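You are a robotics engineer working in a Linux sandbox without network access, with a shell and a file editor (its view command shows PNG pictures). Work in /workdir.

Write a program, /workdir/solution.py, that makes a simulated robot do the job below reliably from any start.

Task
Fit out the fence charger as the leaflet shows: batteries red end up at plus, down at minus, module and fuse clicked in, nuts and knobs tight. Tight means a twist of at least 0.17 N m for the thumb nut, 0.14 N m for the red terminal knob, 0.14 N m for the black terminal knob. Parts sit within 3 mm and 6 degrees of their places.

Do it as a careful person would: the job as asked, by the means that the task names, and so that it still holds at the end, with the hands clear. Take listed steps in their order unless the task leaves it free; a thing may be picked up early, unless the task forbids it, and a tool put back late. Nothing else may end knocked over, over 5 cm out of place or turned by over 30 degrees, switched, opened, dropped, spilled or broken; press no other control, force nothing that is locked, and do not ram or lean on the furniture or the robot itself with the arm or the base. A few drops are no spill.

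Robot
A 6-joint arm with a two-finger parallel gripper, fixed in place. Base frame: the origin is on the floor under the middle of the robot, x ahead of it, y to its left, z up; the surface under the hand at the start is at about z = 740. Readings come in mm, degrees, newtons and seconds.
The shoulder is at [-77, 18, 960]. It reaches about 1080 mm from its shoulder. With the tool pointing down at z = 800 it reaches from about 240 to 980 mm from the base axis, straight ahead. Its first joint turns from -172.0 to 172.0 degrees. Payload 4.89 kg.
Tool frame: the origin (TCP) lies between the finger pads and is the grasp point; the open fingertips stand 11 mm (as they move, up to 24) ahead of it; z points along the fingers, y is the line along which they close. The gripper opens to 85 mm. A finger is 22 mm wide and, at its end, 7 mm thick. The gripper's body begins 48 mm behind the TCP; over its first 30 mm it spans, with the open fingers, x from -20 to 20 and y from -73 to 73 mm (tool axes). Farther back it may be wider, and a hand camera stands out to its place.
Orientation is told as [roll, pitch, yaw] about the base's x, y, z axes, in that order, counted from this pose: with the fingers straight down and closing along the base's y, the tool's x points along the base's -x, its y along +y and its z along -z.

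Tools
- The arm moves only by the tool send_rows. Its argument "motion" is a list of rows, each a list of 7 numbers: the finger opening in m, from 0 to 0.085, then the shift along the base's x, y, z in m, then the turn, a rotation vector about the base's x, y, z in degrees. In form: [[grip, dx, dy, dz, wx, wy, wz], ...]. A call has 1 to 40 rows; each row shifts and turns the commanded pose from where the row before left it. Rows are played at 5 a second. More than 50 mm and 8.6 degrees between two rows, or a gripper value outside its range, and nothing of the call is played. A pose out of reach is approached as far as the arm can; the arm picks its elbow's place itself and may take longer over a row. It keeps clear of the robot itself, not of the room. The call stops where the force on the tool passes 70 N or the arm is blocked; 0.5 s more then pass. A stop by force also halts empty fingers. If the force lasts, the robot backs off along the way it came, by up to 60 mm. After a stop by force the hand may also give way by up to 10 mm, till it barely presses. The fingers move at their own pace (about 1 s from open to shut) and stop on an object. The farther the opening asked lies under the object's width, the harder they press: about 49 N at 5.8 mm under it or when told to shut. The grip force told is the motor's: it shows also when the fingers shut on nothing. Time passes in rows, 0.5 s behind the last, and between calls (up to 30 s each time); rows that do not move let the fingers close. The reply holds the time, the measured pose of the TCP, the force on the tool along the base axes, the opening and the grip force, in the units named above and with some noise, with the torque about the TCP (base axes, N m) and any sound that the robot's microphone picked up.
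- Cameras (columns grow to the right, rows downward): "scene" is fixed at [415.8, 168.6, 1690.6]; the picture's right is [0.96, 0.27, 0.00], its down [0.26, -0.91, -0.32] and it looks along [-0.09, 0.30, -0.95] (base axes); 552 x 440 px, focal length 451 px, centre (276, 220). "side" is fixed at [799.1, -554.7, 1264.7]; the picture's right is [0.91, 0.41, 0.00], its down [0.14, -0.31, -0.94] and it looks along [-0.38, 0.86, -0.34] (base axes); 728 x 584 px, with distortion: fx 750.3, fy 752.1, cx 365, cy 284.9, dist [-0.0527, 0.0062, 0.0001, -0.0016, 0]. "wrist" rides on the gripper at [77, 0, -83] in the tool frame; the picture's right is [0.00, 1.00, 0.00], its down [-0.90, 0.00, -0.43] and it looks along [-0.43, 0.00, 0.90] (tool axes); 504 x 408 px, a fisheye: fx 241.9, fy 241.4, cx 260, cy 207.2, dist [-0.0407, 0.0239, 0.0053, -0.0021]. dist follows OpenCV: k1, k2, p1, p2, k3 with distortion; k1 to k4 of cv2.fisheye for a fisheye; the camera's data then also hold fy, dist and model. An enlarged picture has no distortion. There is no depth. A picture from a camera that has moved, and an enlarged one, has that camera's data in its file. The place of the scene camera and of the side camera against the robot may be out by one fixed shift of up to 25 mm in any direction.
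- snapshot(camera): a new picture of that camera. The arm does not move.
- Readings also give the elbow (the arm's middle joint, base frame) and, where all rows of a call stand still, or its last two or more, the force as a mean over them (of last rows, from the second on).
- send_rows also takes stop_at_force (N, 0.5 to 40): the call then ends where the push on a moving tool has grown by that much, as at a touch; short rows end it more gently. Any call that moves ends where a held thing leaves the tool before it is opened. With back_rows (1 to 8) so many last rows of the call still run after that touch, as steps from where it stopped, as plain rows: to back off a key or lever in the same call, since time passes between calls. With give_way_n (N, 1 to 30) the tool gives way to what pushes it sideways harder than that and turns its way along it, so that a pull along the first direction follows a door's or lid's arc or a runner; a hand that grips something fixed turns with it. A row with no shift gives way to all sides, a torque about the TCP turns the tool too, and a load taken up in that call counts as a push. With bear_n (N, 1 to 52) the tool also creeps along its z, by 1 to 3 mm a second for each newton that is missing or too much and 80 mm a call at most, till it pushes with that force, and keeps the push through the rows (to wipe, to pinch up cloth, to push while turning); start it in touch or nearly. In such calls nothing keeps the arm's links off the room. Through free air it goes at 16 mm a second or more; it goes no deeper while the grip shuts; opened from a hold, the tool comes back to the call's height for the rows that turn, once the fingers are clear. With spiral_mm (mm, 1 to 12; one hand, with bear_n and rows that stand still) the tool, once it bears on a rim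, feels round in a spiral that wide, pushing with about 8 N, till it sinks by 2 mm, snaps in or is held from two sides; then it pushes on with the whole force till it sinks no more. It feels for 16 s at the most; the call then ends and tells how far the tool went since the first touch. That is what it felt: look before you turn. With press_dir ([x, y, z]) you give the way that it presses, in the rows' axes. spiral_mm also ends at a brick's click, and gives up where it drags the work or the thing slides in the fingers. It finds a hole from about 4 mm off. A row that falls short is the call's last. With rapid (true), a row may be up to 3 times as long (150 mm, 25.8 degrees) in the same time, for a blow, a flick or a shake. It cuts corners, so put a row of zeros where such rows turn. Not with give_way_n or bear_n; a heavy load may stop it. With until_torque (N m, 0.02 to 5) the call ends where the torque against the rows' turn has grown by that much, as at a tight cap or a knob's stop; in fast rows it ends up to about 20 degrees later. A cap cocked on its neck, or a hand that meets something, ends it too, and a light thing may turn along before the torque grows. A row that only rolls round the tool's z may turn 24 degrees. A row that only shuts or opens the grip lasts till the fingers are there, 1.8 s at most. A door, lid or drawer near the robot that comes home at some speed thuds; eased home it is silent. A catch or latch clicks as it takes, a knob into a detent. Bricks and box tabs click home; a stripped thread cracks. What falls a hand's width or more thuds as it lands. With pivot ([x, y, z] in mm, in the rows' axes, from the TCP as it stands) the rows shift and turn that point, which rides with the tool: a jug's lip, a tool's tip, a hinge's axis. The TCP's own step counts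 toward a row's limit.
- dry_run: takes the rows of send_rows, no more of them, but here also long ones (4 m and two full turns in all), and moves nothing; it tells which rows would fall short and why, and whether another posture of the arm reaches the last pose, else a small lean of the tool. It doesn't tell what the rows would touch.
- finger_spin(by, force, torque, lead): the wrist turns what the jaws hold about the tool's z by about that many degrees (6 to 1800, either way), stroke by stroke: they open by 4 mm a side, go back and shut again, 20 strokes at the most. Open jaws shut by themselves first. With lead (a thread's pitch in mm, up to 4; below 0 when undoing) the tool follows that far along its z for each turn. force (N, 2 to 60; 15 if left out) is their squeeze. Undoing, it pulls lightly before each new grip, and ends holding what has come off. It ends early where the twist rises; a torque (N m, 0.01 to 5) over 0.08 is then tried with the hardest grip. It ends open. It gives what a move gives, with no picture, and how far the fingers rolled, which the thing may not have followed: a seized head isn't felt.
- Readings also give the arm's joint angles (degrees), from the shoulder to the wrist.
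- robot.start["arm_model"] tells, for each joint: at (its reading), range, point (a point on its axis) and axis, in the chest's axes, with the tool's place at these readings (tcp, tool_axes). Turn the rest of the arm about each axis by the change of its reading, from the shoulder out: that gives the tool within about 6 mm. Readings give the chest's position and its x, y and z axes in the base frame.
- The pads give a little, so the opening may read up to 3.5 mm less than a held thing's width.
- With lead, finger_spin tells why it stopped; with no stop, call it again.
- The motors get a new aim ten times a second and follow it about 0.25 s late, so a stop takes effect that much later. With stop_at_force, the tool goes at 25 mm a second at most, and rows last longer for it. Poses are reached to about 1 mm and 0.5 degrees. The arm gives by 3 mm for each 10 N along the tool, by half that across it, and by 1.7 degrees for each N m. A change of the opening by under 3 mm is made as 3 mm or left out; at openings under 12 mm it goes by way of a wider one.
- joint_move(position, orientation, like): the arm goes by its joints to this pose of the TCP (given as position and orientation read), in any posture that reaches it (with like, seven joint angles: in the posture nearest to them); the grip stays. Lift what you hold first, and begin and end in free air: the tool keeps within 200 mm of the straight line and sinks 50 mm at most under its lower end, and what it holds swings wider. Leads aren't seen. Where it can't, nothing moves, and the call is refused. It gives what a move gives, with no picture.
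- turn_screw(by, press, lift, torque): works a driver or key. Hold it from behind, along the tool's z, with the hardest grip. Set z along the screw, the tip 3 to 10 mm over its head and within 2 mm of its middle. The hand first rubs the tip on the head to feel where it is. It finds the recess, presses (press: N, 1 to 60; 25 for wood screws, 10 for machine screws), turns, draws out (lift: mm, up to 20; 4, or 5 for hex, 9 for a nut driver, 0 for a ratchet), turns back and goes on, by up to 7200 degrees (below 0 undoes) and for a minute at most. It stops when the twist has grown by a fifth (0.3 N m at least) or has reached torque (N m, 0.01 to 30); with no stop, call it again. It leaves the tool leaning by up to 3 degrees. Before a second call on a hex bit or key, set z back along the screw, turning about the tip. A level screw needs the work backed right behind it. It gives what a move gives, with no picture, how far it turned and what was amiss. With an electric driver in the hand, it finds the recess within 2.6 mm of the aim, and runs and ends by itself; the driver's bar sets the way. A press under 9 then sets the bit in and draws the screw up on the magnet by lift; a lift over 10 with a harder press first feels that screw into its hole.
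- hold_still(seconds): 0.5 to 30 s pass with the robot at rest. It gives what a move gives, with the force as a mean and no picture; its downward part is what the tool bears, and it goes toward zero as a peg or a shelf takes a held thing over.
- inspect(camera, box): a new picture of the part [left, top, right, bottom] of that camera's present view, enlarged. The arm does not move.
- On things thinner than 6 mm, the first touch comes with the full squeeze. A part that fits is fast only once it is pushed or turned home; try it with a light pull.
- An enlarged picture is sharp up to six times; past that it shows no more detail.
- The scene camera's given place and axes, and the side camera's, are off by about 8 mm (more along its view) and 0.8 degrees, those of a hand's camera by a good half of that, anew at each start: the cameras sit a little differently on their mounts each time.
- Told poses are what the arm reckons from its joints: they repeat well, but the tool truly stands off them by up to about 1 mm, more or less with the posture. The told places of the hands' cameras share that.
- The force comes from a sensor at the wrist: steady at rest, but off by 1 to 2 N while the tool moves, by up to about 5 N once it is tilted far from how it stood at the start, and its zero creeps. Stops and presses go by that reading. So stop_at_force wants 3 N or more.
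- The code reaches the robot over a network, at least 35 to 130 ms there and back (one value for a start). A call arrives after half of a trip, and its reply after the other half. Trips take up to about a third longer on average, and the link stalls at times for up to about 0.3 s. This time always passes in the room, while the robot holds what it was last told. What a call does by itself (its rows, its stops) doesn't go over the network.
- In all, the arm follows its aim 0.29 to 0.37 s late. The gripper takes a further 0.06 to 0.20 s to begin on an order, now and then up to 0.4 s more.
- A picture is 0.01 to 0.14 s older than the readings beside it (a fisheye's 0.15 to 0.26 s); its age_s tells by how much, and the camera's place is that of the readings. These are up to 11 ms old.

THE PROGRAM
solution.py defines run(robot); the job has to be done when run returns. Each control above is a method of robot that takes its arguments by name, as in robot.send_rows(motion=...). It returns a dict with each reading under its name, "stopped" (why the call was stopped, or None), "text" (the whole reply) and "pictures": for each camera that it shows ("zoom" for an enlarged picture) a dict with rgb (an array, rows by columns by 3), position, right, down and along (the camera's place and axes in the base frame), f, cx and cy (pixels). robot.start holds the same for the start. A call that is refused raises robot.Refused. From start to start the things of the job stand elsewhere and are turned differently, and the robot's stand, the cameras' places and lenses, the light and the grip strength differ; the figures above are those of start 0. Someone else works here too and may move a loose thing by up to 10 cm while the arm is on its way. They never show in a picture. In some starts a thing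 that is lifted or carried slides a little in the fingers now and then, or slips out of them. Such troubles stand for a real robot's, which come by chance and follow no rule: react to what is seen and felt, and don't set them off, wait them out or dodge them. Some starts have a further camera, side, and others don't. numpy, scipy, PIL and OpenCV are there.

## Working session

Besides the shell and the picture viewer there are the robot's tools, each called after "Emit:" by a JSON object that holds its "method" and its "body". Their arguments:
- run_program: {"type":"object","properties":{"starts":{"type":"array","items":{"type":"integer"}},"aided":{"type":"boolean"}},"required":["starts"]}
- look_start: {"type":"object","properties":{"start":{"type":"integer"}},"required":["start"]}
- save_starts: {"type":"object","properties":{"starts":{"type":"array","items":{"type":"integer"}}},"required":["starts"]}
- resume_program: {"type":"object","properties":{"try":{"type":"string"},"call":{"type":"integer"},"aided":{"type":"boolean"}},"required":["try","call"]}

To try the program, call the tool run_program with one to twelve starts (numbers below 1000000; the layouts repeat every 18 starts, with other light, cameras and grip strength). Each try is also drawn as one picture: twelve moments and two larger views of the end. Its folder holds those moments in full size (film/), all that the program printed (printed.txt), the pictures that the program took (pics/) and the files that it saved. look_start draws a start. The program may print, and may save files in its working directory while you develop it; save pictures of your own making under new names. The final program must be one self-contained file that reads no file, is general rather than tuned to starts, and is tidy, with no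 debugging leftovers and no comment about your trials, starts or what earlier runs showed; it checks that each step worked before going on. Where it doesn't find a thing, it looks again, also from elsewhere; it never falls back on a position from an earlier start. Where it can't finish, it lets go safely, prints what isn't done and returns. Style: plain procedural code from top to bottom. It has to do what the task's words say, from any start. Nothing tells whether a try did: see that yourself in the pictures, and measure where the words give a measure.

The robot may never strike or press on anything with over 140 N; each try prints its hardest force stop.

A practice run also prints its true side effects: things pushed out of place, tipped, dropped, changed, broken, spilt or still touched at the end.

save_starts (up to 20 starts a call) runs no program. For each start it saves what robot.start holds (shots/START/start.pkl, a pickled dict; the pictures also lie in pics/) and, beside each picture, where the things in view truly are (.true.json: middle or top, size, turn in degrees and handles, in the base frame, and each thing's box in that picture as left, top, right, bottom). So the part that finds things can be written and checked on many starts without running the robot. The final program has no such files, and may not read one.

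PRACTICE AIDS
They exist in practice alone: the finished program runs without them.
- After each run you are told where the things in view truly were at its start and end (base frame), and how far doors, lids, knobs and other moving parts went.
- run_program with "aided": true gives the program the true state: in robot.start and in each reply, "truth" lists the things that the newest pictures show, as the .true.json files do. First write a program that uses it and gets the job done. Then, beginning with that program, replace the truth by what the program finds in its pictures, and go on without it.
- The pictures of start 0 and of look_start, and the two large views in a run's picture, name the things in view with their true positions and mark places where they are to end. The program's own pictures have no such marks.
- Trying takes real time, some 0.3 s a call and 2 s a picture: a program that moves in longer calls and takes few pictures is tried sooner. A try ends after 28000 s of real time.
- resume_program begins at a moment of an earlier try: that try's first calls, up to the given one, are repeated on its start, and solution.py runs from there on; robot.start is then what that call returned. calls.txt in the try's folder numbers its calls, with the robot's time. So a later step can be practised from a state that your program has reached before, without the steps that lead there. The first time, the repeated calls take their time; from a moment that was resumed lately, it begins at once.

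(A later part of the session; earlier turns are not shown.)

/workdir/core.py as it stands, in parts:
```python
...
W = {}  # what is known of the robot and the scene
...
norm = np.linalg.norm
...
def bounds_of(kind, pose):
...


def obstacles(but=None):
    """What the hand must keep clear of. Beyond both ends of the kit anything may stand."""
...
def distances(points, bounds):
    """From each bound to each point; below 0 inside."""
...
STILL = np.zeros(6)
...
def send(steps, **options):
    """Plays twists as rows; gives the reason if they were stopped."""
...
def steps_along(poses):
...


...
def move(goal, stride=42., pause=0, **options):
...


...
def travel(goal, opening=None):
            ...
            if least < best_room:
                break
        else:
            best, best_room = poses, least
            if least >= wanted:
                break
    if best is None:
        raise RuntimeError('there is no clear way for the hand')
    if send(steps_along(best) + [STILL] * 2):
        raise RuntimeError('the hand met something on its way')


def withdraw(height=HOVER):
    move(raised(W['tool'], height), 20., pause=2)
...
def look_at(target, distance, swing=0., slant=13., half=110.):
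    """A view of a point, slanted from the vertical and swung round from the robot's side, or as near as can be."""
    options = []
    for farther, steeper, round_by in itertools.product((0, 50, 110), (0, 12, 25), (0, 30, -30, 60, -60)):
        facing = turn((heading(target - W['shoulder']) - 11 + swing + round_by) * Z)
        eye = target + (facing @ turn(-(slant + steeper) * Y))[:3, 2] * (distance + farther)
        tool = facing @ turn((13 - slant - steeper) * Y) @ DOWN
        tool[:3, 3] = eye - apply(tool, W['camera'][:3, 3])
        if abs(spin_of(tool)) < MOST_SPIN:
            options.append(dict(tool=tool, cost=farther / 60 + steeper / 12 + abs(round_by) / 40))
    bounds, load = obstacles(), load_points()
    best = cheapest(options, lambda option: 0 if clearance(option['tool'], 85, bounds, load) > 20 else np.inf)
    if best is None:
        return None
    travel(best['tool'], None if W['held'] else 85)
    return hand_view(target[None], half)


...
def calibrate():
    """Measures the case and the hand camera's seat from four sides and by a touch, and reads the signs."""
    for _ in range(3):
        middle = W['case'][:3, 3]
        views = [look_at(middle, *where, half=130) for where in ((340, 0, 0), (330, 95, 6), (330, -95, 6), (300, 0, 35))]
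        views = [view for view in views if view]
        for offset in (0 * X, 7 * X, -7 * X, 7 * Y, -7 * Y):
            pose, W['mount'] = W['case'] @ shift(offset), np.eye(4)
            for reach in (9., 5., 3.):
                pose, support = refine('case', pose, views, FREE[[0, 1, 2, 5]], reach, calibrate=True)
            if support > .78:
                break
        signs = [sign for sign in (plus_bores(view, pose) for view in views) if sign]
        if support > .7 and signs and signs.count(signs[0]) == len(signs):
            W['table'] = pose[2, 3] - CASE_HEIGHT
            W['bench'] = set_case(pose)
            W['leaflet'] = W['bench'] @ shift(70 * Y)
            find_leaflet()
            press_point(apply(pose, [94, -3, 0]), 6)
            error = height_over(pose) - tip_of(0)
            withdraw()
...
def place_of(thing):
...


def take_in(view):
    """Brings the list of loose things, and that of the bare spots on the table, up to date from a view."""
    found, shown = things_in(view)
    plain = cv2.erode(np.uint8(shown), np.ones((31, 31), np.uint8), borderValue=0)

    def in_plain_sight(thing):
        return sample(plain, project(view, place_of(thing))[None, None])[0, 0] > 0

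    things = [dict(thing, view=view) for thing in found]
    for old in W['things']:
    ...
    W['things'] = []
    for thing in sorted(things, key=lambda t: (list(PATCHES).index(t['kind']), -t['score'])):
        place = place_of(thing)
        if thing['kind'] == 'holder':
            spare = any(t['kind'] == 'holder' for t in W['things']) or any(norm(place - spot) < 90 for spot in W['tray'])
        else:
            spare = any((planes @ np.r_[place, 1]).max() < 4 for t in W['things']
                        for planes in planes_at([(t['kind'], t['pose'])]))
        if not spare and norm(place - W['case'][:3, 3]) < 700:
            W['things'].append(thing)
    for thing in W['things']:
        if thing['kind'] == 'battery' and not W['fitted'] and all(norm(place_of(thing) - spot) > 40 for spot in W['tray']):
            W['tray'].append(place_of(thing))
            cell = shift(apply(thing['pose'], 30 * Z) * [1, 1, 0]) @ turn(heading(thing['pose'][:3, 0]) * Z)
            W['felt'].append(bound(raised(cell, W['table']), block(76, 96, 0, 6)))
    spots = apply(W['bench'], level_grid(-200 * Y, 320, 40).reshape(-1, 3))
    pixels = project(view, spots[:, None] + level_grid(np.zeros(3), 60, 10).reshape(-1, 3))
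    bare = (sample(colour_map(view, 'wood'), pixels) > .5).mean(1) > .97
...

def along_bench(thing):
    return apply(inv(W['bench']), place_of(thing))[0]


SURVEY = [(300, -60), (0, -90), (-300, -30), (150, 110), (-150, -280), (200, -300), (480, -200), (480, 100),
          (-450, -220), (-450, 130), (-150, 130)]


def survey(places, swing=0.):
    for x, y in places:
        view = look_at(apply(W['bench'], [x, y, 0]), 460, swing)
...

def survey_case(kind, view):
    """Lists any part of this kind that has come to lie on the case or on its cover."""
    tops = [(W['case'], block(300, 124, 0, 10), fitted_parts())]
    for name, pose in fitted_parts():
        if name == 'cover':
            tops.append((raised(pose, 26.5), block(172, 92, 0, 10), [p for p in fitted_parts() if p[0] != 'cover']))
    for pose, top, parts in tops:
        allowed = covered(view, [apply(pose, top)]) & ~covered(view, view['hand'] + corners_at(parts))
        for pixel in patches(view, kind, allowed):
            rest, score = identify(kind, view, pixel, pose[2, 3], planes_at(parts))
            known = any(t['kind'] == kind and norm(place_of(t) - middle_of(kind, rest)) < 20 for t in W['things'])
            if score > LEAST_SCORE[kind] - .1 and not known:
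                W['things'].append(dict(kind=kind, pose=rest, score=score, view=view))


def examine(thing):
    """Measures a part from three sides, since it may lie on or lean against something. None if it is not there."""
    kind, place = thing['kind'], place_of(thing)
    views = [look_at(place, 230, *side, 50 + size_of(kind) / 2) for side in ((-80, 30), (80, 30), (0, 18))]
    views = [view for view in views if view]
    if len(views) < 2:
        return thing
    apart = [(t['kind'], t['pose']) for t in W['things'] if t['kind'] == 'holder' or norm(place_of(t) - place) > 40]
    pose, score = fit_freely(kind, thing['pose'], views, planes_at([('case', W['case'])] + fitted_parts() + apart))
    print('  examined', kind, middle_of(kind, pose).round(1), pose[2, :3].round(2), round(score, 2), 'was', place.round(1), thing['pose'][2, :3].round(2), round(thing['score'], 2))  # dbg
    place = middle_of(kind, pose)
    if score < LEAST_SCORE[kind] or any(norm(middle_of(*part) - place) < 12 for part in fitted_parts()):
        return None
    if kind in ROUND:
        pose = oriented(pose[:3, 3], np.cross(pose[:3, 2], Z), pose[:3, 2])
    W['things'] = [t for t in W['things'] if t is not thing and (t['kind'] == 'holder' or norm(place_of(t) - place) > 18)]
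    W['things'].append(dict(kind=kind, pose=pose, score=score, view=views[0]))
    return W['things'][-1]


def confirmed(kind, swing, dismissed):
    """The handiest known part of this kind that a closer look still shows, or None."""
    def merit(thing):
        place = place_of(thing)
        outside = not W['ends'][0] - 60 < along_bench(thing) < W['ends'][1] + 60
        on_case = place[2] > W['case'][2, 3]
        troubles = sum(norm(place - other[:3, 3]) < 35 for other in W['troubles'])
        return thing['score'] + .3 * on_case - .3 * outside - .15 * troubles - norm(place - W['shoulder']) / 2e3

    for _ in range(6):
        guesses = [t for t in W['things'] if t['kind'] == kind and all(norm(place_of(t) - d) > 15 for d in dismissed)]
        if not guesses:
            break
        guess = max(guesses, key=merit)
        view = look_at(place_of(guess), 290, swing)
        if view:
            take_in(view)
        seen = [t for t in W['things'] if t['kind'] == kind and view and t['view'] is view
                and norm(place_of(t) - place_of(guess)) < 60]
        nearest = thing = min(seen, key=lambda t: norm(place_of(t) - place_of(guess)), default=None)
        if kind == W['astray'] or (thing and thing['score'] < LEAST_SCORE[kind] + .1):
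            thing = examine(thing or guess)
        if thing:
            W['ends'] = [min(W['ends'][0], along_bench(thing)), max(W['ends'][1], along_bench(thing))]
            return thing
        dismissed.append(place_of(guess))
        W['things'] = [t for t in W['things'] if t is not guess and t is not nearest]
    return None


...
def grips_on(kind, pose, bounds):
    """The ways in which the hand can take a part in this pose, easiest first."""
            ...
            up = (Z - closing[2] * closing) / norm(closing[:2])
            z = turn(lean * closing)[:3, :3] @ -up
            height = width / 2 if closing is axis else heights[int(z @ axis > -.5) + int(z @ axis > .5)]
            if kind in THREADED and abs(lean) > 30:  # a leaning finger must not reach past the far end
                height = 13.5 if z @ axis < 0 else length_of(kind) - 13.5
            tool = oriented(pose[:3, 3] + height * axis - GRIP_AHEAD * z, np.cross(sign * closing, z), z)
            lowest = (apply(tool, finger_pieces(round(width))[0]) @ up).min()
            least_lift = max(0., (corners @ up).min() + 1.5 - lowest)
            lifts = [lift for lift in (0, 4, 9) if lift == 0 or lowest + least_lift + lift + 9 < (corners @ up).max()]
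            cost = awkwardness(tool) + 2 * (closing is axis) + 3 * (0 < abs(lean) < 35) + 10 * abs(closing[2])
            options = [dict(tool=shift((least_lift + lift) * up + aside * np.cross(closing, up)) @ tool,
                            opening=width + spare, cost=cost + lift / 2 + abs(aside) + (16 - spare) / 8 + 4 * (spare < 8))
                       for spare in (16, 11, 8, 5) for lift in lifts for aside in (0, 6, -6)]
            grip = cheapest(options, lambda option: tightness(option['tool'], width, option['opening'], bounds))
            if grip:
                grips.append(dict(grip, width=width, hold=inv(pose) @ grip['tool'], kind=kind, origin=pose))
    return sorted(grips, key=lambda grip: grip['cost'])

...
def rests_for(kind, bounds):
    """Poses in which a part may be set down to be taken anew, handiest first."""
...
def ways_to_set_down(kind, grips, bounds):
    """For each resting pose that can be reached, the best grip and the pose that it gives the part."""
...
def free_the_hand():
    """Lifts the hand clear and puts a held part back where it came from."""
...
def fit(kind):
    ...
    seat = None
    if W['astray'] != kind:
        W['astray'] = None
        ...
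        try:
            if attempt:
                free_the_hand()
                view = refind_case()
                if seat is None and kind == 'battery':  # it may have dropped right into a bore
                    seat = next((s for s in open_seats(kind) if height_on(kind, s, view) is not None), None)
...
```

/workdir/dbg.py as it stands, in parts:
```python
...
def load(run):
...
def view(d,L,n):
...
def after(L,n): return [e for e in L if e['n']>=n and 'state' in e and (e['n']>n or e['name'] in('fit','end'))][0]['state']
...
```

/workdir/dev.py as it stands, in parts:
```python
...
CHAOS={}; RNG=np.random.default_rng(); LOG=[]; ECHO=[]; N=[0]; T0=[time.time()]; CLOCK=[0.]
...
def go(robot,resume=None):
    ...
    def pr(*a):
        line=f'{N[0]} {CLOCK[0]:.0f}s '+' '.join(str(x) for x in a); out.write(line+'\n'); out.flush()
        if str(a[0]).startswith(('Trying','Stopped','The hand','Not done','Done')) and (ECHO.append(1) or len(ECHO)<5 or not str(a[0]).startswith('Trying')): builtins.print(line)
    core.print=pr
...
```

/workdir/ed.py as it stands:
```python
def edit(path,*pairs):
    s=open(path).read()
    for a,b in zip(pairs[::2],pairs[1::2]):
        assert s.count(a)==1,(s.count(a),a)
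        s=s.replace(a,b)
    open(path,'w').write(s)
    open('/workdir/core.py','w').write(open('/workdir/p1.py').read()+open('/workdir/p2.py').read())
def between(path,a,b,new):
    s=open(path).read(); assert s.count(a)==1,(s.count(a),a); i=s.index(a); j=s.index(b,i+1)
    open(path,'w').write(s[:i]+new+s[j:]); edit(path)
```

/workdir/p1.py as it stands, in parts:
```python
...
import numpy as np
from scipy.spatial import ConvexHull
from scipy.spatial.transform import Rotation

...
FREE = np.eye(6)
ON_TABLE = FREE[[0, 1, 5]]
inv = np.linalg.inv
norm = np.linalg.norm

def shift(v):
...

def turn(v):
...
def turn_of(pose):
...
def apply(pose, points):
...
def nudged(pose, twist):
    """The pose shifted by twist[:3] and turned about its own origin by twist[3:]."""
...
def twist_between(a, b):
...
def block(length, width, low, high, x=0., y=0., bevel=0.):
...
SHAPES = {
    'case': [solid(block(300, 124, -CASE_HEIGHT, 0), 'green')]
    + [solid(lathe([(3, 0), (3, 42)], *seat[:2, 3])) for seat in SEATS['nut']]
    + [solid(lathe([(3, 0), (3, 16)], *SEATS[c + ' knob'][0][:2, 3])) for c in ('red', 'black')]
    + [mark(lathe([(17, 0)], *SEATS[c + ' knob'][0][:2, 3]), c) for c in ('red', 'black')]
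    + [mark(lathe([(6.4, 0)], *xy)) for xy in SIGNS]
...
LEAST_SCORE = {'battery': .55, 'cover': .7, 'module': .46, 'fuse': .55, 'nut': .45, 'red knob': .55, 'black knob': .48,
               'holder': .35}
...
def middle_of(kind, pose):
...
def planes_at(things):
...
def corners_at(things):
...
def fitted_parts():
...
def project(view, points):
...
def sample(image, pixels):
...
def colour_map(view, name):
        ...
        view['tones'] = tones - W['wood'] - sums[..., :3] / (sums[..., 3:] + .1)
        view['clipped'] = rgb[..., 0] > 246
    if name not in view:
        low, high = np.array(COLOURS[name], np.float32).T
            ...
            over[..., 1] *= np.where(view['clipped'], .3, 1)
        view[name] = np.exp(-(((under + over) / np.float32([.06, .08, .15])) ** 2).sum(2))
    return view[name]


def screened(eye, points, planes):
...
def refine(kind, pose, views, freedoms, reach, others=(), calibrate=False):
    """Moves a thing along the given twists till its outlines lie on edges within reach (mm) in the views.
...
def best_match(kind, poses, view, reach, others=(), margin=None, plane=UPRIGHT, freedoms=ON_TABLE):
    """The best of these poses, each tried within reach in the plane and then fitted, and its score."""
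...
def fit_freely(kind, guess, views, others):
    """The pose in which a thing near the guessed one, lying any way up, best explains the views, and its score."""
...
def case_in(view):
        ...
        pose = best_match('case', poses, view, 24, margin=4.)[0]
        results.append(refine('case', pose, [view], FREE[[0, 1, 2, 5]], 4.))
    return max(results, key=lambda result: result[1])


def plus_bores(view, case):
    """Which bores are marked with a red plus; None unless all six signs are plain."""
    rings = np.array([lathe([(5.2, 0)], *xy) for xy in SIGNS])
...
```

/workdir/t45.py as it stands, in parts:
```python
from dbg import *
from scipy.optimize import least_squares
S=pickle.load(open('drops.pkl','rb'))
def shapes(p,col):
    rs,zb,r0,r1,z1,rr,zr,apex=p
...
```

```bash
cd /workdir; for s in 200 201 205; do echo "=== $s"; grep -v "push\|stroke\|tighten \|  case\|  hold\|gripped\|try 0\|seen\|CHAOS\|close look" runs/017_start$s/log.txt | cut -c1-150 | sed -n '4,$p' | sed 's/Trying again: the//'; done
```

```text
=== 200
25 47s battery at [163. 817. 762.] 0.92 grip 33 41 2.5 lean 35 rest False
40 76s  battery slipped out of the fingers.
51 100s   examined battery [123.6 856.6 763.8] [ 0.45  0.89 -0.  ] 0.85 was [123.4 856.8 762.4] [0. 1. 0.] 0.98
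51 100s battery at [124. 857. 764.] 0.85 grip 33 41 2.3 lean 35 rest False
66 136s  battery slipped out of the fingers.
77 158s   examined battery [ 71.  883.5 763.8] [0.08 1.   0.  ] 0.84 was [ 71.7 884.  762.4] [0. 1. 0.] 0.88
77 158s battery at [ 71. 884. 764.] 0.84 grip 33 44 1.4 lean 35 rest False
86 184s  battery slipped out of the fingers.
97 204s   examined battery [175.9 909.  763.1] [0.08 1.   0.01] 0.84 was [176.1 909.6 762.4] [0. 1. 0.] 0.87
97 204s battery at [176. 909. 763.] 0.84 grip 33 41 1.8 lean 35 rest False
117 257s   again -0.1 [ 0.  -0.5  0.3]
120 260s fitted battery
120 260s == fit ('battery',)
128 277s   examined battery [228.3 882.1 763.7] [ 0.06  1.   -0.  ] 0.91 was [228.5 882.4 762.4] [0. 1. 0.] 0.93
128 277s battery at [228. 882. 764.] 0.91 grip 33 49 0.5 lean 45 rest False
151 326s fitted battery
151 326s == fit ('battery',)
159 345s   examined battery [ 88.5 822.7 763.8] [-0.67  0.71 -0.18] 0.87 was [ 87.8 823.4 756.9] [0. 1. 0.] 0.83
159 345s battery at [ 89. 823. 764.] 0.87 grip 33 49 0.6 lean 45 rest False
181 390s   try 1 in by 3.0 False force [0.  0.1 0.4] off [-0.1 -0.3] 
186 396s   try 2 in by 2.5 False force [1.1 0.7 1.3] off [0.6 0.7] 
189 405s   try 3 in by 29.0 True force [ 0.4  0.6 -0.3] off [0.1 0.4] 
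192 408s fitted battery
192 408s == fit ('module',)
194 413s module at [530. 567. 775.] 0.98 grip 44 60 0.0 lean 0 rest False
207 433s  module slipped out of the fingers.
220 458s   examined module [492.9 587.2 776.7] [ 0.94 -0.21 -0.26] 0.68 was [490.6 591.  755.4] [0. 1. 0.] 0.47
220 458s module at [493. 587. 777.] 0.68 grip 30 46 4.0 lean 12 rest True
235 500s  module slipped out of the fingers.
248 523s   examined module [543.6 572.3 772.2] [0.   1.   0.01] 0.67 was [545.7 570.6 755.4] [0. 1. 0.] 0.52
248 523s module at [544. 572. 772.] 0.67 grip 44 60 0.7 lean 0 rest True
272 586s   examined module [ 90.2 565.3 755.8] [-0. -1.  0.] 0.67 was [ 90.7 565.7 755.4] [0. 1. 0.] 0.9
272 586s module at [ 90. 565. 756.] 0.67 grip 44 60 0.9 lean 35 rest False
278 614s Trying again: something is in the way of the fingers at the module.
289 636s   examined module [130.2 553.3 758.9] [-0.98 -0.07  0.18] 0.16 was [ 91.6 564.5 755.8] [-0. -1.  0.] 0.67
297 670s   examined module [153.8 564.5 755.5] [ 0.  1. -0.] 0.75 was [153.8 564.3 755.4] [0. 1. 0.] 0.72
297 670s module at [154. 565. 756.] 0.75 grip 44 60 1.1 lean 0 rest True
319 729s   examined module [ 34.5 570.1 756. ] [0. 1. 0.] 0.7 was [ 34.8 570.1 755.4] [0. 1. 0.] 0.8
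319 729s module at [ 34. 570. 756.] 0.7 grip 44 60 0.9 lean 35 rest False
357 806s fitted module
357 806s == fit ('fuse',)
359 809s fuse at [426. 486. 745.] 1.0 grip 29 45 0.4 lean 0 rest True
374 834s  fuse slipped out of the fingers.
387 857s   examined fuse [464.4 456.3 745.6] [ 0.03  1.   -0.03] 0.77 was [464.4 456.5 744.9] [0. 1. 0.] 0.99
387 857s fuse at [464. 456. 746.] 0.77 grip 29 45 1.0 lean 2 rest True
401 894s  fuse slipped out of the fingers.
414 917s   examined fuse [467.7 449.5 745.8] [ 0.02  1.   -0.02] 0.78 was [467.8 449.6 744.9] [0. 1. 0.] 0.99
414 917s fuse at [468. 450. 746.] 0.78 grip 29 45 0.4 lean 1 rest True
441 973s   examined fuse [268.8 687.2 783.8] [-0.33 -0.02  0.94] 0.42 was [261.1 682.4 819.2] [0. 1. 0.] 1.2
457 1012s   examined fuse [269.2 692.9 776.3] [-0.34 -0.16  0.92] 0.33 was [265.8 684.1 793. ] [0. 1. 0.] 0.49
489 1087s   examined fuse [272.2 692.5 783.3] [ 0.25 -0.35  0.9 ] 0.38 was [273.  689.7 815.6] [0. 0. 1.] 0.57
507 1134s Not done: fuse, red knob, black knob
=== 201
25 50s battery at [ 70. 812. 762.] 0.84 grip 33 41 2.0 lean 35 rest False
35 70s  battery slipped out of the fingers.
45 90s   examined battery [162.1 745.7 761.6] [-0.04  1.    0.01] 0.89 was [162.1 745.7 761.5] [0. 1. 0.] 0.95
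45 90s battery at [162. 746. 762.] 0.89 grip 33 41 2.3 lean 35 rest False
59 126s  battery slipped out of the fingers.
70 149s   examined battery [122.4 785.4 761.9] [-0.28  0.96  0.01] 0.89 was [122.3 785.4 761.5] [0. 1. 0.] 0.88
70 149s battery at [122. 785. 762.] 0.89 grip 33 41 2.7 lean 35 rest False
85 186s  battery slipped out of the fingers.
96 207s   examined battery [-13.4 736.3 756. ] [-0.73 -0.68  0.  ] 0.92 was [-13.3 735.9 756. ] [0. 1. 0.] 0.93
96 207s battery at [-13. 736. 756.] 0.92 grip 33 49 2.8 lean 35 rest False
110 250s   again 1.4 [0.5 0.2 0.1]
113 253s fitted battery
113 253s == fit ('battery',)
121 270s   examined battery [113.  776.5 761.8] [-0.14 -0.99  0.01] 0.82 was [113.4 776.8 761.5] [0. 1. 0.] 0.88
121 270s battery at [113. 777. 762.] 0.82 grip 33 41 2.2 lean 35 rest False
144 322s fitted battery
144 322s == fit ('battery',)
152 339s   examined battery [160.4 744.7 761.9] [ 0.68 -0.73  0.01] 0.85 was [160.8 744.5 761.5] [0. 1. 0.] 0.87
152 339s battery at [160. 745. 762.] 0.85 grip 33 49 1.3 lean 55 rest False
175 391s fitted battery
175 391s == fit ('module',)
177 393s module at [529. 496. 775.] 0.92 grip 44 60 0.6 lean 0 rest False
189 413s  module slipped out of the fingers.
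202 434s   examined module [674.3 569.2 758.2] [ 0.  0. -1.] 0.85 was [674.1 569.2 758.5] [ 0.  0. -1.] 0.8
202 434s module at [674. 569. 758.] 0.85 grip 44 49 18.5 lean 45 rest True
212 473s  module slipped out of the fingers.
225 497s   examined module [584.7 567.5 768.2] [-0.67 -0.    0.75] 0.65 was [579.1 563.6 761.5] [-1.  0.  0.] 0.37
225 497s module at [585. 568. 768.] 0.65 grip 30 46 0.1 lean 0 rest False
268 576s fitted module
268 576s == fit ('fuse',)
270 578s fuse at [393. 392. 744.] 0.94 grip 29 45 0.6 lean 0 rest True
280 597s  fuse slipped out of the fingers.
293 621s   examined fuse [343.7 390.8 744.4] [ 0.01 -1.   -0.  ] 0.87 was [343.8 390.8 744. ] [0. 1. 0.] 0.97
293 621s fuse at [344. 391. 744.] 0.87 grip 29 45 2.4 lean 35 rest False
305 654s  fuse slipped out of the fingers.
318 681s   examined fuse [341.8 391.1 744.4] [-0.01  1.   -0.  ] 0.86 was [342.2 391.1 744. ] [0. 1. 0.] 0.99
318 681s fuse at [342. 391. 744.] 0.86 grip 29 45 3.1 lean 55 rest False
357 760s fitted fuse
357 760s == fit ('red knob',)
359 762s red knob at [259. 537. 753.] 0.98 grip 25 41 0.0 lean 0 rest False
373 784s  red knob slipped out of the fingers.
388 810s   examined red knob [256.3 536.2 752.7] [0. 0. 1.] 0.9 was [256.2 536.1 752.8] [0. 0. 1.] 0.99
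388 810s red knob at [256. 536. 753.] 0.9 grip 25 41 0.1 lean 0 rest False
446 944s   screwed red knob 2149
446 944s The red knob is tightened to 0.28 N m.
448 946s fitted red knob
448 946s == fit ('black knob',)
450 948s black knob at [392. 472. 753.] 0.59 grip 25 41 0.0 lean 0 rest False
465 971s  black knob slipped out of the fingers.
476 990s   examined black knob [439.5 510.9 752.3] [0.15 0.99 0.08] 0.47 was [445.3 510.5 752.8] [0. 0. 1.] 0.37
488 1020s   examined black knob [439.6 510.8 752.1] [-0.01  1.    0.08] 0.52 was [441.4 514.  751.9] [0.   1.   0.09] 0.46
488 1020s black knob at [440. 511. 752.] 0.52 grip 22.2 38.2 5.9 lean 4 rest True
514 1073s   examined black knob [329.  493.9 752. ] [ 0.08 -0.99  0.09] 0.58 was [329.  494.  751.9] [ 0.   -1.    0.09] 0.7
514 1073s black knob at [329. 494. 752.] 0.58 grip 25 41 0.1 lean 45 rest True
541 1133s   examined black knob [211.1 538.1 752.7] [ 0. -0.  1.] 0.73 was [211.3 538.  752.8] [0. 0. 1.] 0.61
541 1133s black knob at [211. 538. 753.] 0.73 grip 25 41 0.0 lean 0 rest False
597 1258s   screwed black knob 2149
597 1258s The black knob is tightened to 0.26 N m.
599 1260s fitted black knob
602 1266s Done: the fence charger is fitted out.
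=== 205
26 47s battery at [198. 780. 762.] 0.91 grip 33 41 2.4 lean 35 rest False
41 75s  battery slipped out of the fingers.
52 98s   examined battery [157.2 818.9 763. ] [-0.22 -0.98  0.  ] 0.83 was [156.9 818.8 762.4] [0. 1. 0.] 0.87
52 98s battery at [157. 819. 763.] 0.83 grip 33 41 2.3 lean 35 rest False
67 134s  battery slipped out of the fingers.
78 156s   examined battery [106.5 848.3 762.9] [-1.   -0.01 -0.  ] 0.91 was [106.7 848.7 762.4] [0. 1. 0.] 0.8
78 156s battery at [107. 848. 763.] 0.91 grip 33 49 0.6 lean 35 rest False
93 188s  battery slipped out of the fingers.
104 207s   examined battery [213.1 874.6 762.8] [-0.42  0.91  0.  ] 0.76 was [212.9 874.7 762.4] [0. 1. 0.] 0.7
104 207s battery at [213. 875. 763.] 0.76 grip 33 49 12.0 lean 35 rest False
131 265s fitted battery
131 265s == fit ('battery',)
139 284s   examined battery [ 82.2 763.5 756.8] [-0.16  0.99 -0.  ] 0.87 was [ 82.5 763.  756.9] [0. 1. 0.] 0.88
139 284s battery at [ 82. 764. 757.] 0.87 grip 33 49 2.5 lean 35 rest False
158 326s fitted battery
158 326s == fit ('battery',)
166 343s   examined battery [171.5 911.9 763. ] [-0.8  0.6  0. ] 0.85 was [171.5 911.9 762.4] [0. 1. 0.] 0.8
166 343s battery at [172. 912. 763.] 0.85 grip 33 49 1.1 lean 35 rest False
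189 395s fitted battery
189 395s == fit ('module',)
207 430s   examined module [663.9 618.5 755.2] [0.01 1.   0.  ] 0.74 was [664.5 618.6 755.4] [0. 1. 0.] 0.78
207 430s module at [664. 618. 755.] 0.74 grip 44 60 1.5 lean 35 rest False
216 464s  module slipped out of the fingers.
229 490s   examined module [658.8 619.6 755.2] [0.01 1.   0.  ] 0.77 was [658.9 619.4 755.4] [0. 1. 0.] 0.82
229 490s module at [659. 620. 755.] 0.77 grip 44 60 0.4 lean 0 rest True
244 529s  module slipped out of the fingers.
257 553s   examined module [600.9 628.2 755.2] [ 0.01  1.   -0.  ] 0.73 was [601.  627.5 755.4] [0. 1. 0.] 0.65
257 553s module at [601. 628. 755.] 0.73 grip 44 60 0.9 lean 35 rest False
296 634s fitted module
296 634s == fit ('fuse',)
298 637s fuse at [580. 447. 745.] 0.77 grip 29 45 0.4 lean 0 rest True
309 657s  fuse slipped out of the fingers.
322 681s   examined fuse [498.7 530.3 745.3] [-0.02  1.   -0.01] 0.74 was [499.  530.2 744.9] [0. 1. 0.] 0.76
322 681s fuse at [499. 530. 745.] 0.74 grip 32.0 40.0 11.3 lean 0 rest True
332 711s  fuse slipped out of the fingers.
345 735s   examined fuse [476.6 521.3 755.3] [-1.    0.   -0.01] 0.68 was [474.3 515.7 767.4] [0. 0. 1.] 0.76
345 735s fuse at [477. 521. 755.] 0.68 grip 32.0 48.0 11.6 lean 30 rest True
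374 801s   examined fuse [325.6 730.2 814.7] [-0.    1.   -0.02] 0.88 was [326.  728.9 819.4] [0. 1. 0.] 0.99
374 801s fuse at [326. 730. 815.] 0.88 grip 29 45 0.8 lean 35 rest False
422 885s fitted fuse
422 885s == fit ('red knob',)
424 888s red knob at [348. 527. 754.] 0.92 grip 25 41 0.0 lean 0 rest False
436 907s  red knob slipped out of the fingers.
447 926s   examined red knob [408.1 637.2 794.3] [0.8  0.02 0.59] 0.46 was [409.2 641.2 801.7] [0. 0. 1.] 0.46
455 946s   examined red knob [347.9 527.1 753.6] [-0.   -0.01  1.  ] 0.87 was [347.8 527.2 753.7] [0. 0. 1.] 0.91
455 946s red knob at [348. 527. 754.] 0.87 grip 25 41 0.2 lean 0 rest False
516 1077s   screwed red knob 2153
516 1077s The red knob is tightened to 0.25 N m.
518 1078s fitted red knob
518 1078s == fit ('black knob',)
520 1081s black knob at [399. 431. 754.] 0.68 grip 25 41 0.0 lean 0 rest False
531 1099s  black knob slipped out of the fingers.
542 1118s   examined black knob [448.  594.9 787.8] [0.25 0.54 0.8 ] 0.37 was [445.9 595.8 801.5] [0. 0. 1.] 0.54
550 1140s   examined black knob [400.5 405.3 752.9] [0.09 0.99 0.08] 0.62 was [399.7 404.2 752.8] [0.   1.   0.09] 0.57
550 1140s black knob at [400. 405. 753.] 0.62 grip 25 41 2.5 lean 45 rest True
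579 1197s   examined black knob [334.1 484.4 753.3] [ 0.01 -0.    1.  ] 0.67 was [334.1 484.2 753.7] [0. 0. 1.] 0.69
579 1197s black knob at [334. 484. 753.] 0.67 grip 25 41 0.0 lean 0 rest False
632 1317s   screwed black knob 2154
632 1317s The black knob is tightened to 0.25 N m.
634 1319s fitted black knob
637 1324s Done: the fence charger is fitted out.
```

```bash
cd /workdir; awk '$1>=281 && $1<=378' runs/017_start203/log.txt | grep -v "    push" | cut -c1-150 | head -30; cat t25.py | head -30; python - <<'EOF'
from dbg import *
d,L=load('017_start202'); v=view(d,L,335); t=[t for t in W['things'] if t['kind']=='fuse'][0]
print(sample(v['rgb'],project(v,apply(t['pose'],[[0,0,32],[10,0,32],[0,4.4,22],[0,-4.4,22]]))[None]),W['wood'])
d,L=load('017_start203')
for n in (403,414,441):
    v=view(d,L,n); s=after(L,n); W.update(things=s['things']); W['held']=None
    t=[t for t in W['things'] if t['kind']=='fuse']
    print(n,[(x['kind'],place_of(x).round()) for x in W['things'] if norm(place_of(x)-[484,5,745])<120], sum(b is not None for b in W['bare'].values()))
    for t in t:
        if norm(place_of(t)-[484,5,745])<10:
            b=obstacles(but=t); g=grips_on('fuse',t['pose'],b); print([(x['width'],round(x['cost'],1)) for x in g], len(list(rests_for('fuse',b))), len(list(itertools.islice(ways_to_set_down('fuse',g,b),3))))
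EOF
```

```text
281 687s   close look [-0.2  0.1  0.  -0.  -0.  -0.1] 0.8
288 698s   gripped module gap 30.0 force [0.2 1.1 0.8] touched False
292 706s   case [ 1.73  0.04  0.68  0.    0.   -0.14] 0.89
293 706s   hold [-0.5  0.7 -3.2] [ 0.  -1.9 -0.7] 0.89 [2]
304 722s   try 0 in by 0.9 False force [-0.2  0.6  3.3] off [ 0.2 -1.5] 
306 723s   hold [0.1 0.2 0. ] [ 0. -0. -0.] 0.84 [0]
315 736s   try 1 in by 0.7 False force [1.  2.5 2.9] off [ 1.7 -1.6] 
327 752s   try 2 in by 0.2 False force [0.2 1.1 1.8] off [-1.1 -1.9] 
337 765s   try 3 in by 0.5 False force [0.2 0.1 1.9] off [ 0.5 -1.9] 
339 766s   hold [ 0.   0.  -0.2] [ 0. -0.  0.] 0.88 [0]
350 781s   try 4 in by 3.5 False force [-0.2  0.7  1.5] off [0. 0.] 
365 801s   try 5 in by 4.4 True force [0.6 1.4 2.9] off [ 0.6 -1.6] 
378 820s fitted module
378 820s == fit ('fuse',)
from dbg import *
import core
def why(tool,gap,bounds,names=None):
    arm=arm_balls(tool)
    if arm is None: return 'reach'
    balls=np.vstack([np.c_[apply(tool,HAND_BALLS[:,:3]),HAND_BALLS[:,3]],arm]); d=distances(balls[:,:3],bounds)-balls[:,3]
    i,j=np.unravel_index(d.argmin(),d.shape)
    pts=apply(tool,np.vstack(finger_pieces(round(gap)))); e=distances(pts,bounds); k,l=np.unravel_index(e.argmin(),e.shape)
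    return f'ball{j}-b{i}{(2*bounds[1][i]).round()} {d.min():.1f} finger-b{k}{(2*bounds[1][k]).round()} {e.min():.1f}'
def study(run,n,kind):
    d,L=load(run); W.clear(); W.update(after(L,n)); th=max([t for t in W['things'] if t['kind']==kind],key=lambda t:t['score'])
    print('==',run,n,place_of(th),'case y toward robot:',W['case'][:3,1]@(W['shoulder']-W['case'][:3,3])>0,'axis heading rel',wrap(heading(th['pose'][:3,2])-heading(W['shoulder']-place_of(th))).round())
    b=obstacles(but=th)
    for g in grips_on(kind,th["pose"],b):
        s=''
        for seat in open_seats(kind)[:1]:
            for t in turns_of(kind):
                tool=W['case']@seat@t@g['hold']; back=-tool[:3,2]; lean=np.degrees(np.arccos(back[2]))
                if lean<80: s+=f"\n      lean {lean:.0f} aside {wrap(heading(back)-heading(W['shoulder']-tool[:3,3])):.0f} spin {spin_of(tool):.0f} awk {awkwardness(tool):.1f} "+why(tool,g['width']+6,b)
        if s: print('  grip',g['width'],round(g['cost'],1),'lean',np.degrees(np.arccos(-g['tool'][2,2])).round(),'spin',round(spin_of(g['tool'])),s)
if __name__=='__main__':
    study('010_start3',370,'fuse'); study('010_start9',614,'module')
[[[254.91 254.69 236.69]
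  [254.53 254.72 233.  ]
  [214.   160.47   0.21]
  [255.   255.   237.96]]] [ 0.46 -0.55  4.54]
403 [('black knob', array([454.,  23., 754.])), ('holder', array([599.,  29., 748.])), ('fuse', array([483.,   5., 744.]))] 35
[] 65 0
414 [('black knob', array([454.,  22., 754.])), ('holder', array([595.,  28., 748.])), ('fuse', array([483.,   5., 745.]))] 35
[(29, np.float64(0.2)), (29, np.float64(0.6)), (29, np.float64(0.9)), (29, np.float64(1.2)), (29, np.float64(6.8)), (29, np.float64(7.4))] 65 3
441 [('black knob', array([454.,  22., 754.])), ('holder', array([595.,  27., 748.])), ('fuse', array([485.,   7., 744.]))] 35
[] 65 0
```

```bash
cd /workdir; cat > e5.py <<'EOF'
from ed import *
edit('p1.py',"from scipy.spatial import ConvexHull\n","from scipy.optimize import least_squares\nfrom scipy.spatial import ConvexHull\n",
"""        view[name] = np.exp(-(((under + over) / np.float32([.06, .08, .15])) ** 2).sum(2))
""","""        view[name] = np.exp(-(((under + over) / np.float32([.06, .08, .15])) ** 2).sum(2))
        if name in ('yellow', 'grey'):  # in sunlight these wash out to white
            view[name] = np.maximum(view[name], np.float32(.8) * view['washed'])
""",
"        view['clipped'] = rgb[..., 0] > 246\n","        view['clipped'], view['washed'] = rgb[..., 0] > 246, rgb[..., 1] > 248\n",
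"""def plus_bores(view, case):
""","""def reconcile(views):
    \"\"\"Finds the case in each view by itself, and seats the hand camera so that the views agree; gives the case.\"\"\"
    corners, poses = block(300, 124, 0, 0), [W['case'] @ turn(yaw * Z) for yaw in (-3, 0, 3)]
    seen = [project(view, apply(best_match('case', poses, view, 44, margin=4.)[0], corners)) for view in views]

    def misses(x):
        W['mount'] = shift(x[:3]) @ turn(x[3:6])
        places = apply(nudged(W['case'], x[6:] @ UPRIGHT_MOVES), corners)
        return np.r_[np.ravel([project(view, places) for view in views]) - np.ravel(seen), x[:3] / 2, x[3:6] * 4]

    x = least_squares(misses, np.zeros(10), loss='soft_l1', f_scale=4.).x
    W['mount'] = shift(x[:3]) @ turn(x[3:6])
    return nudged(W['case'], x[6:] @ UPRIGHT_MOVES)


def plus_bores(view, case):
""",
"ON_TABLE = FREE[[0, 1, 5]]\n","ON_TABLE = FREE[[0, 1, 5]]\nUPRIGHT_MOVES = FREE[[0, 1, 2, 5]]\n")
for f in('p1.py','p2.py'):
    s=open(f).read().replace("FREE[[0, 1, 2, 5]]","UPRIGHT_MOVES").replace("UPRIGHT_MOVES = UPRIGHT_MOVES","UPRIGHT_MOVES = FREE[[0, 1, 2, 5]]"); open(f,'w').write(s)
edit('p2.py',"""        for offset in (0 * X, 7 * X, -7 * X, 7 * Y, -7 * Y):
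            pose, W['mount'] = W['case'] @ shift(offset), np.eye(4)
            for reach in (9., 5., 3.):
                pose, support = refine('case', pose, views, UPRIGHT_MOVES, reach, calibrate=True)
            if support > .78:
                break
""","""        pose, support = reconcile(views), 0.
        for reach in (5., 3., 3.):
            pose, support = refine('case', pose, views, UPRIGHT_MOVES, reach, calibrate=True)
""",
"""    if send(steps_along(best) + [STILL] * 2):
        raise""","""    if send(steps_along(best) + [STILL] * 2):
        reached = np.argmin([norm(twist_between(pose, W['tool'])) for pose in best])
        for pose in best[:reached + 1][::-1]:
            move(pose)
        raise""",
"itertools.product((0, 50, 110), (0, 12, 25), (0, 30, -30, 60, -60))","itertools.product((0, 50, 110, 170), (0, 12, 25), (0, 30, -30, 60, -60))",
"""        if not spare and norm(place - W['case'][:3, 3]) < 700:
""","""        likely = among_the_kit(thing) or thing['score'] > LEAST_SCORE[thing['kind']]
        if likely and not spare and norm(place - W['case'][:3, 3]) < 700:
""",
"""def along_bench(thing):
    return apply(inv(W['bench']), place_of(thing))[0]


""","",
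"""def take_in(view):
""","""def along_bench(thing):
    return apply(inv(W['bench']), place_of(thing))[0]


def among_the_kit(thing):
    return W['ends'][0] - 30 < along_bench(thing) < W['ends'][1] + 30


def take_in(view):
""",
"""    if len(views) < 2:
        return thing
""","""    if len(views) < 2:
        return thing if thing['score'] > LEAST_SCORE[kind] and among_the_kit(thing) else None
""",
"""    place = middle_of(kind, pose)
    if score < LEAST_SCORE[kind] or any(norm(middle_of(*part) - place) < 12 for part in fitted_parts()):
        return None
""","""    place, body = middle_of(kind, pose), apply(pose, SHAPES[kind][0]['points'])
    lowest = np.vstack(corners_at([(kind, pose)]))[:, 2].min() - W['table']
    sunk = distances(body, [np.array(column) for column in zip(*bounds_of('case', W['case'])[:1])]).min() < -3.5
    if among_the_kit(thing):
        real = score > LEAST_SCORE[kind] - .08 and lowest > -4 and not sunk
    else:  # out there, other things of like colour may stand
        real = score > LEAST_SCORE[kind] + .03 and abs(lowest) < 4
    if not real or any(norm(middle_of(*part) - place) < 12 for part in fitted_parts()):
        return None
""",
"""        outside = not W['ends'][0] - 60 < along_bench(thing) < W['ends'][1] + 60
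        on_case = place[2] > W['case'][2, 3]
""","""        outside, on_case = not among_the_kit(thing), place[2] > W['case'][2, 3]
""",
"""        if kind == W['astray'] or (thing and thing['score'] < LEAST_SCORE[kind] + .1):
""","""        if kind == W['astray'] or (thing and (thing['score'] < LEAST_SCORE[kind] + .08 or not among_the_kit(thing))):
""",
"""            lifts = [lift for lift in (0, 4, 9) if lift == 0 or lowest + least_lift + lift + 9 < (corners @ up).max()]
""","""            overlap = (corners @ up).max() - lowest - least_lift
            lifts = [0] + [lift for lift in (1.5, 4, 9) if overlap > 5 + 1.5 * lift]
""",
"""            if attempt:
                free_the_hand()
""","""            if attempt:
                spot = apply(inv(W['bench']), W['tool'][:3, 3])[:2]
                free_the_hand()
""",
"""                    survey_case(kind, view)
            if seat is None:
""","""                    survey_case(kind, view)
                    survey([spot])
            if seat is None:
""")
EOF
python e5.py; cat > t66.py <<'EOF'
from dbg import *
import core,os,time
for f in sorted(glob.glob('runs/01[357]_start*/log.pkl')):
    d,L=load(f.split('/')[1])
    ns=[e['n'] for e in L if e['name']=='inspect' and 'calibrate' in e['by'] and 'find_leaflet' not in e['by']][:4]
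    views=[view(d,L,n) for n in ns]; W['mount']=np.eye(4); t0=time.time()
    pose=p0=reconcile(views)
    for reach in (5.,3.,3.): pose,sup=refine('case',pose,views,UPRIGHT_MOVES,reach,calibrate=True)
    t=[t for t in views[0]['truth'] if 'case' in t['name']][0]
    print(d[5:],(p0[:3,3]-t['centre']).round(1),(pose[:3,3]-t['centre']).round(1),round(sup,2),W['mount'][:3,3].round(1),turn_of(W['mount']).round(1),round(time.time()-t0,1))
d,L=load('017_start202'); vs=[view(d,L,n) for n in (331,333,335)]; g=[t for t in W['things'] if t['kind']=='fuse'][0]
print(fit_freely('fuse',g['pose'],vs,planes_at([(t['kind'],t['pose']) for t in W['things'] if t['kind']=='holder']))[1])
EOF
python t66.py
```

```text
013_start12 [ 0.2 -1.9  5.3] [-0.4 -1.2  3.1] 0.85 [ 1.5 -1.8 -7.7] [ 0.1  0.1 -0.3] 0.8
013_start13 [0.5 0.2 0.6] [ 0.7 -0.2  1.6] 0.89 [-1.5  2.4 -6. ] [ 0.2 -0.  -0.5] 0.8
013_start14 [-1.3  1.6  3.3] [-1.4  1.6  4.3] 0.89 [ 2.   2.9 -2.6] [-0.2  0.1  0.3] 0.8
013_start16 [-0.1  0.3  4.6] [0.3 0.  3.6] 0.86 [-3.5 -2.4 -2.2] [-0.1  0.4 -0.4] 0.8
013_start17 [-0.7 -0.6  3.6] [-0.6 -0.9  2.5] 0.86 [ 2.  -0.5  0.8] [-0.3  0.3 -0.3] 0.8
013_start38 [ 0.  -0.4  3. ] [ 0.  -0.5  2.9] 0.9 [-0.1 -1.1 -3. ] [-0.4  0.3  0.1] 0.8
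013_start39 [-0.6 -1.6  3.9] [-0.3 -1.5  3.1] 0.86 [-8.9  2.8  4.3] [-0.2  0.2 -0.4] 0.8
013_start43 [-0.6 -0.7  5.4] [-0.3 -0.6  4.2] 0.87 [-6.4 -2.8  3.1] [ 0.1  0.3 -1.1] 0.8
015_start14 [-1.3  1.6  3.2] [-1.4  1.6  4.1] 0.88 [ 2.1  2.8 -2.4] [-0.2  0.   0.4] 0.8
015_start17 [-0.7 -0.7  3.4] [-0.6 -0.9  2.8] 0.85 [1.7 0.1 0.8] [-0.2  0.3 -0.2] 0.8
015_start2 [ 1.7 -0.5  4.3] [ 1.8 -0.3  3.1] 0.88 [-7.3 -3.1  8.5] [ 0.4  0.5 -0.9] 0.8
015_start5 [-0.8 -0.6  3.7] [-0.8 -0.6  2.9] 0.89 [ 2.4 -2.3  3.5] [-0.   0.1  0.1] 0.8
015_start7 [-0.  -1.3  4. ] [ 0.2 -1.4  3.8] 0.89 [ 3.7  1.7 -1.2] [-0.1  0.3  0.2] 0.8
015_start9 [0.  0.  5.2] [ 0.2 -0.   3. ] 0.89 [ 3.8 -4.6 -1.7] [-0.2 -0.4  0.8] 0.9
017_start200 [0.1 0.9 3.1] [0.1 1.  3.4] 0.89 [4.  2.4 0.2] [ 0.3 -0.2  0.6] 0.8
017_start201 [-1.   0.4  1.1] [-1.   0.5  2.4] 0.87 [-3.5  4.2 -3.4] [-0.   0.3 -0.8] 0.8
017_start202 [0.2 0.9 4.1] [0.1 1.1 3.3] 0.88 [ 4.6 -1.1  2.8] [-0.4  0.   0.7] 0.8
017_start203 [ 0.2 -0.1  3.5] [ 0.3 -0.2  3.7] 0.87 [-0.1  1.1 -0.7] [-0.1 -0.2 -0.3] 0.8
017_start204 [ 0.1 -0.6  3.1] [ 0.  -0.5  3.2] 0.87 [10.   0.6 -2.7] [ 0.1  0.6 -0. ] 0.8
017_start205 [-0.6 -0.5  3.1] [-0.8 -0.7  3.7] 0.85 [-0.7 -1.4 -6.1] [-0.   0.1  0.4] 0.8
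0.5429434176907413
```

```bash
cd /workdir; cat > solution.py <<'EOF'
import sys; sys.path.insert(0,'/workdir')
import dev, core
def run(robot):
    dev.CHAOS.update({'battery':2,'cover':1,'nut':1,'module':1,'fuse':1,'red knob':1,'black knob':1})
    dev.go(robot)
EOF
sed -i "s/len(ECHO)<5 or not/len(ECHO)<1 or not/" dev.py
```

```text
(no output)
```

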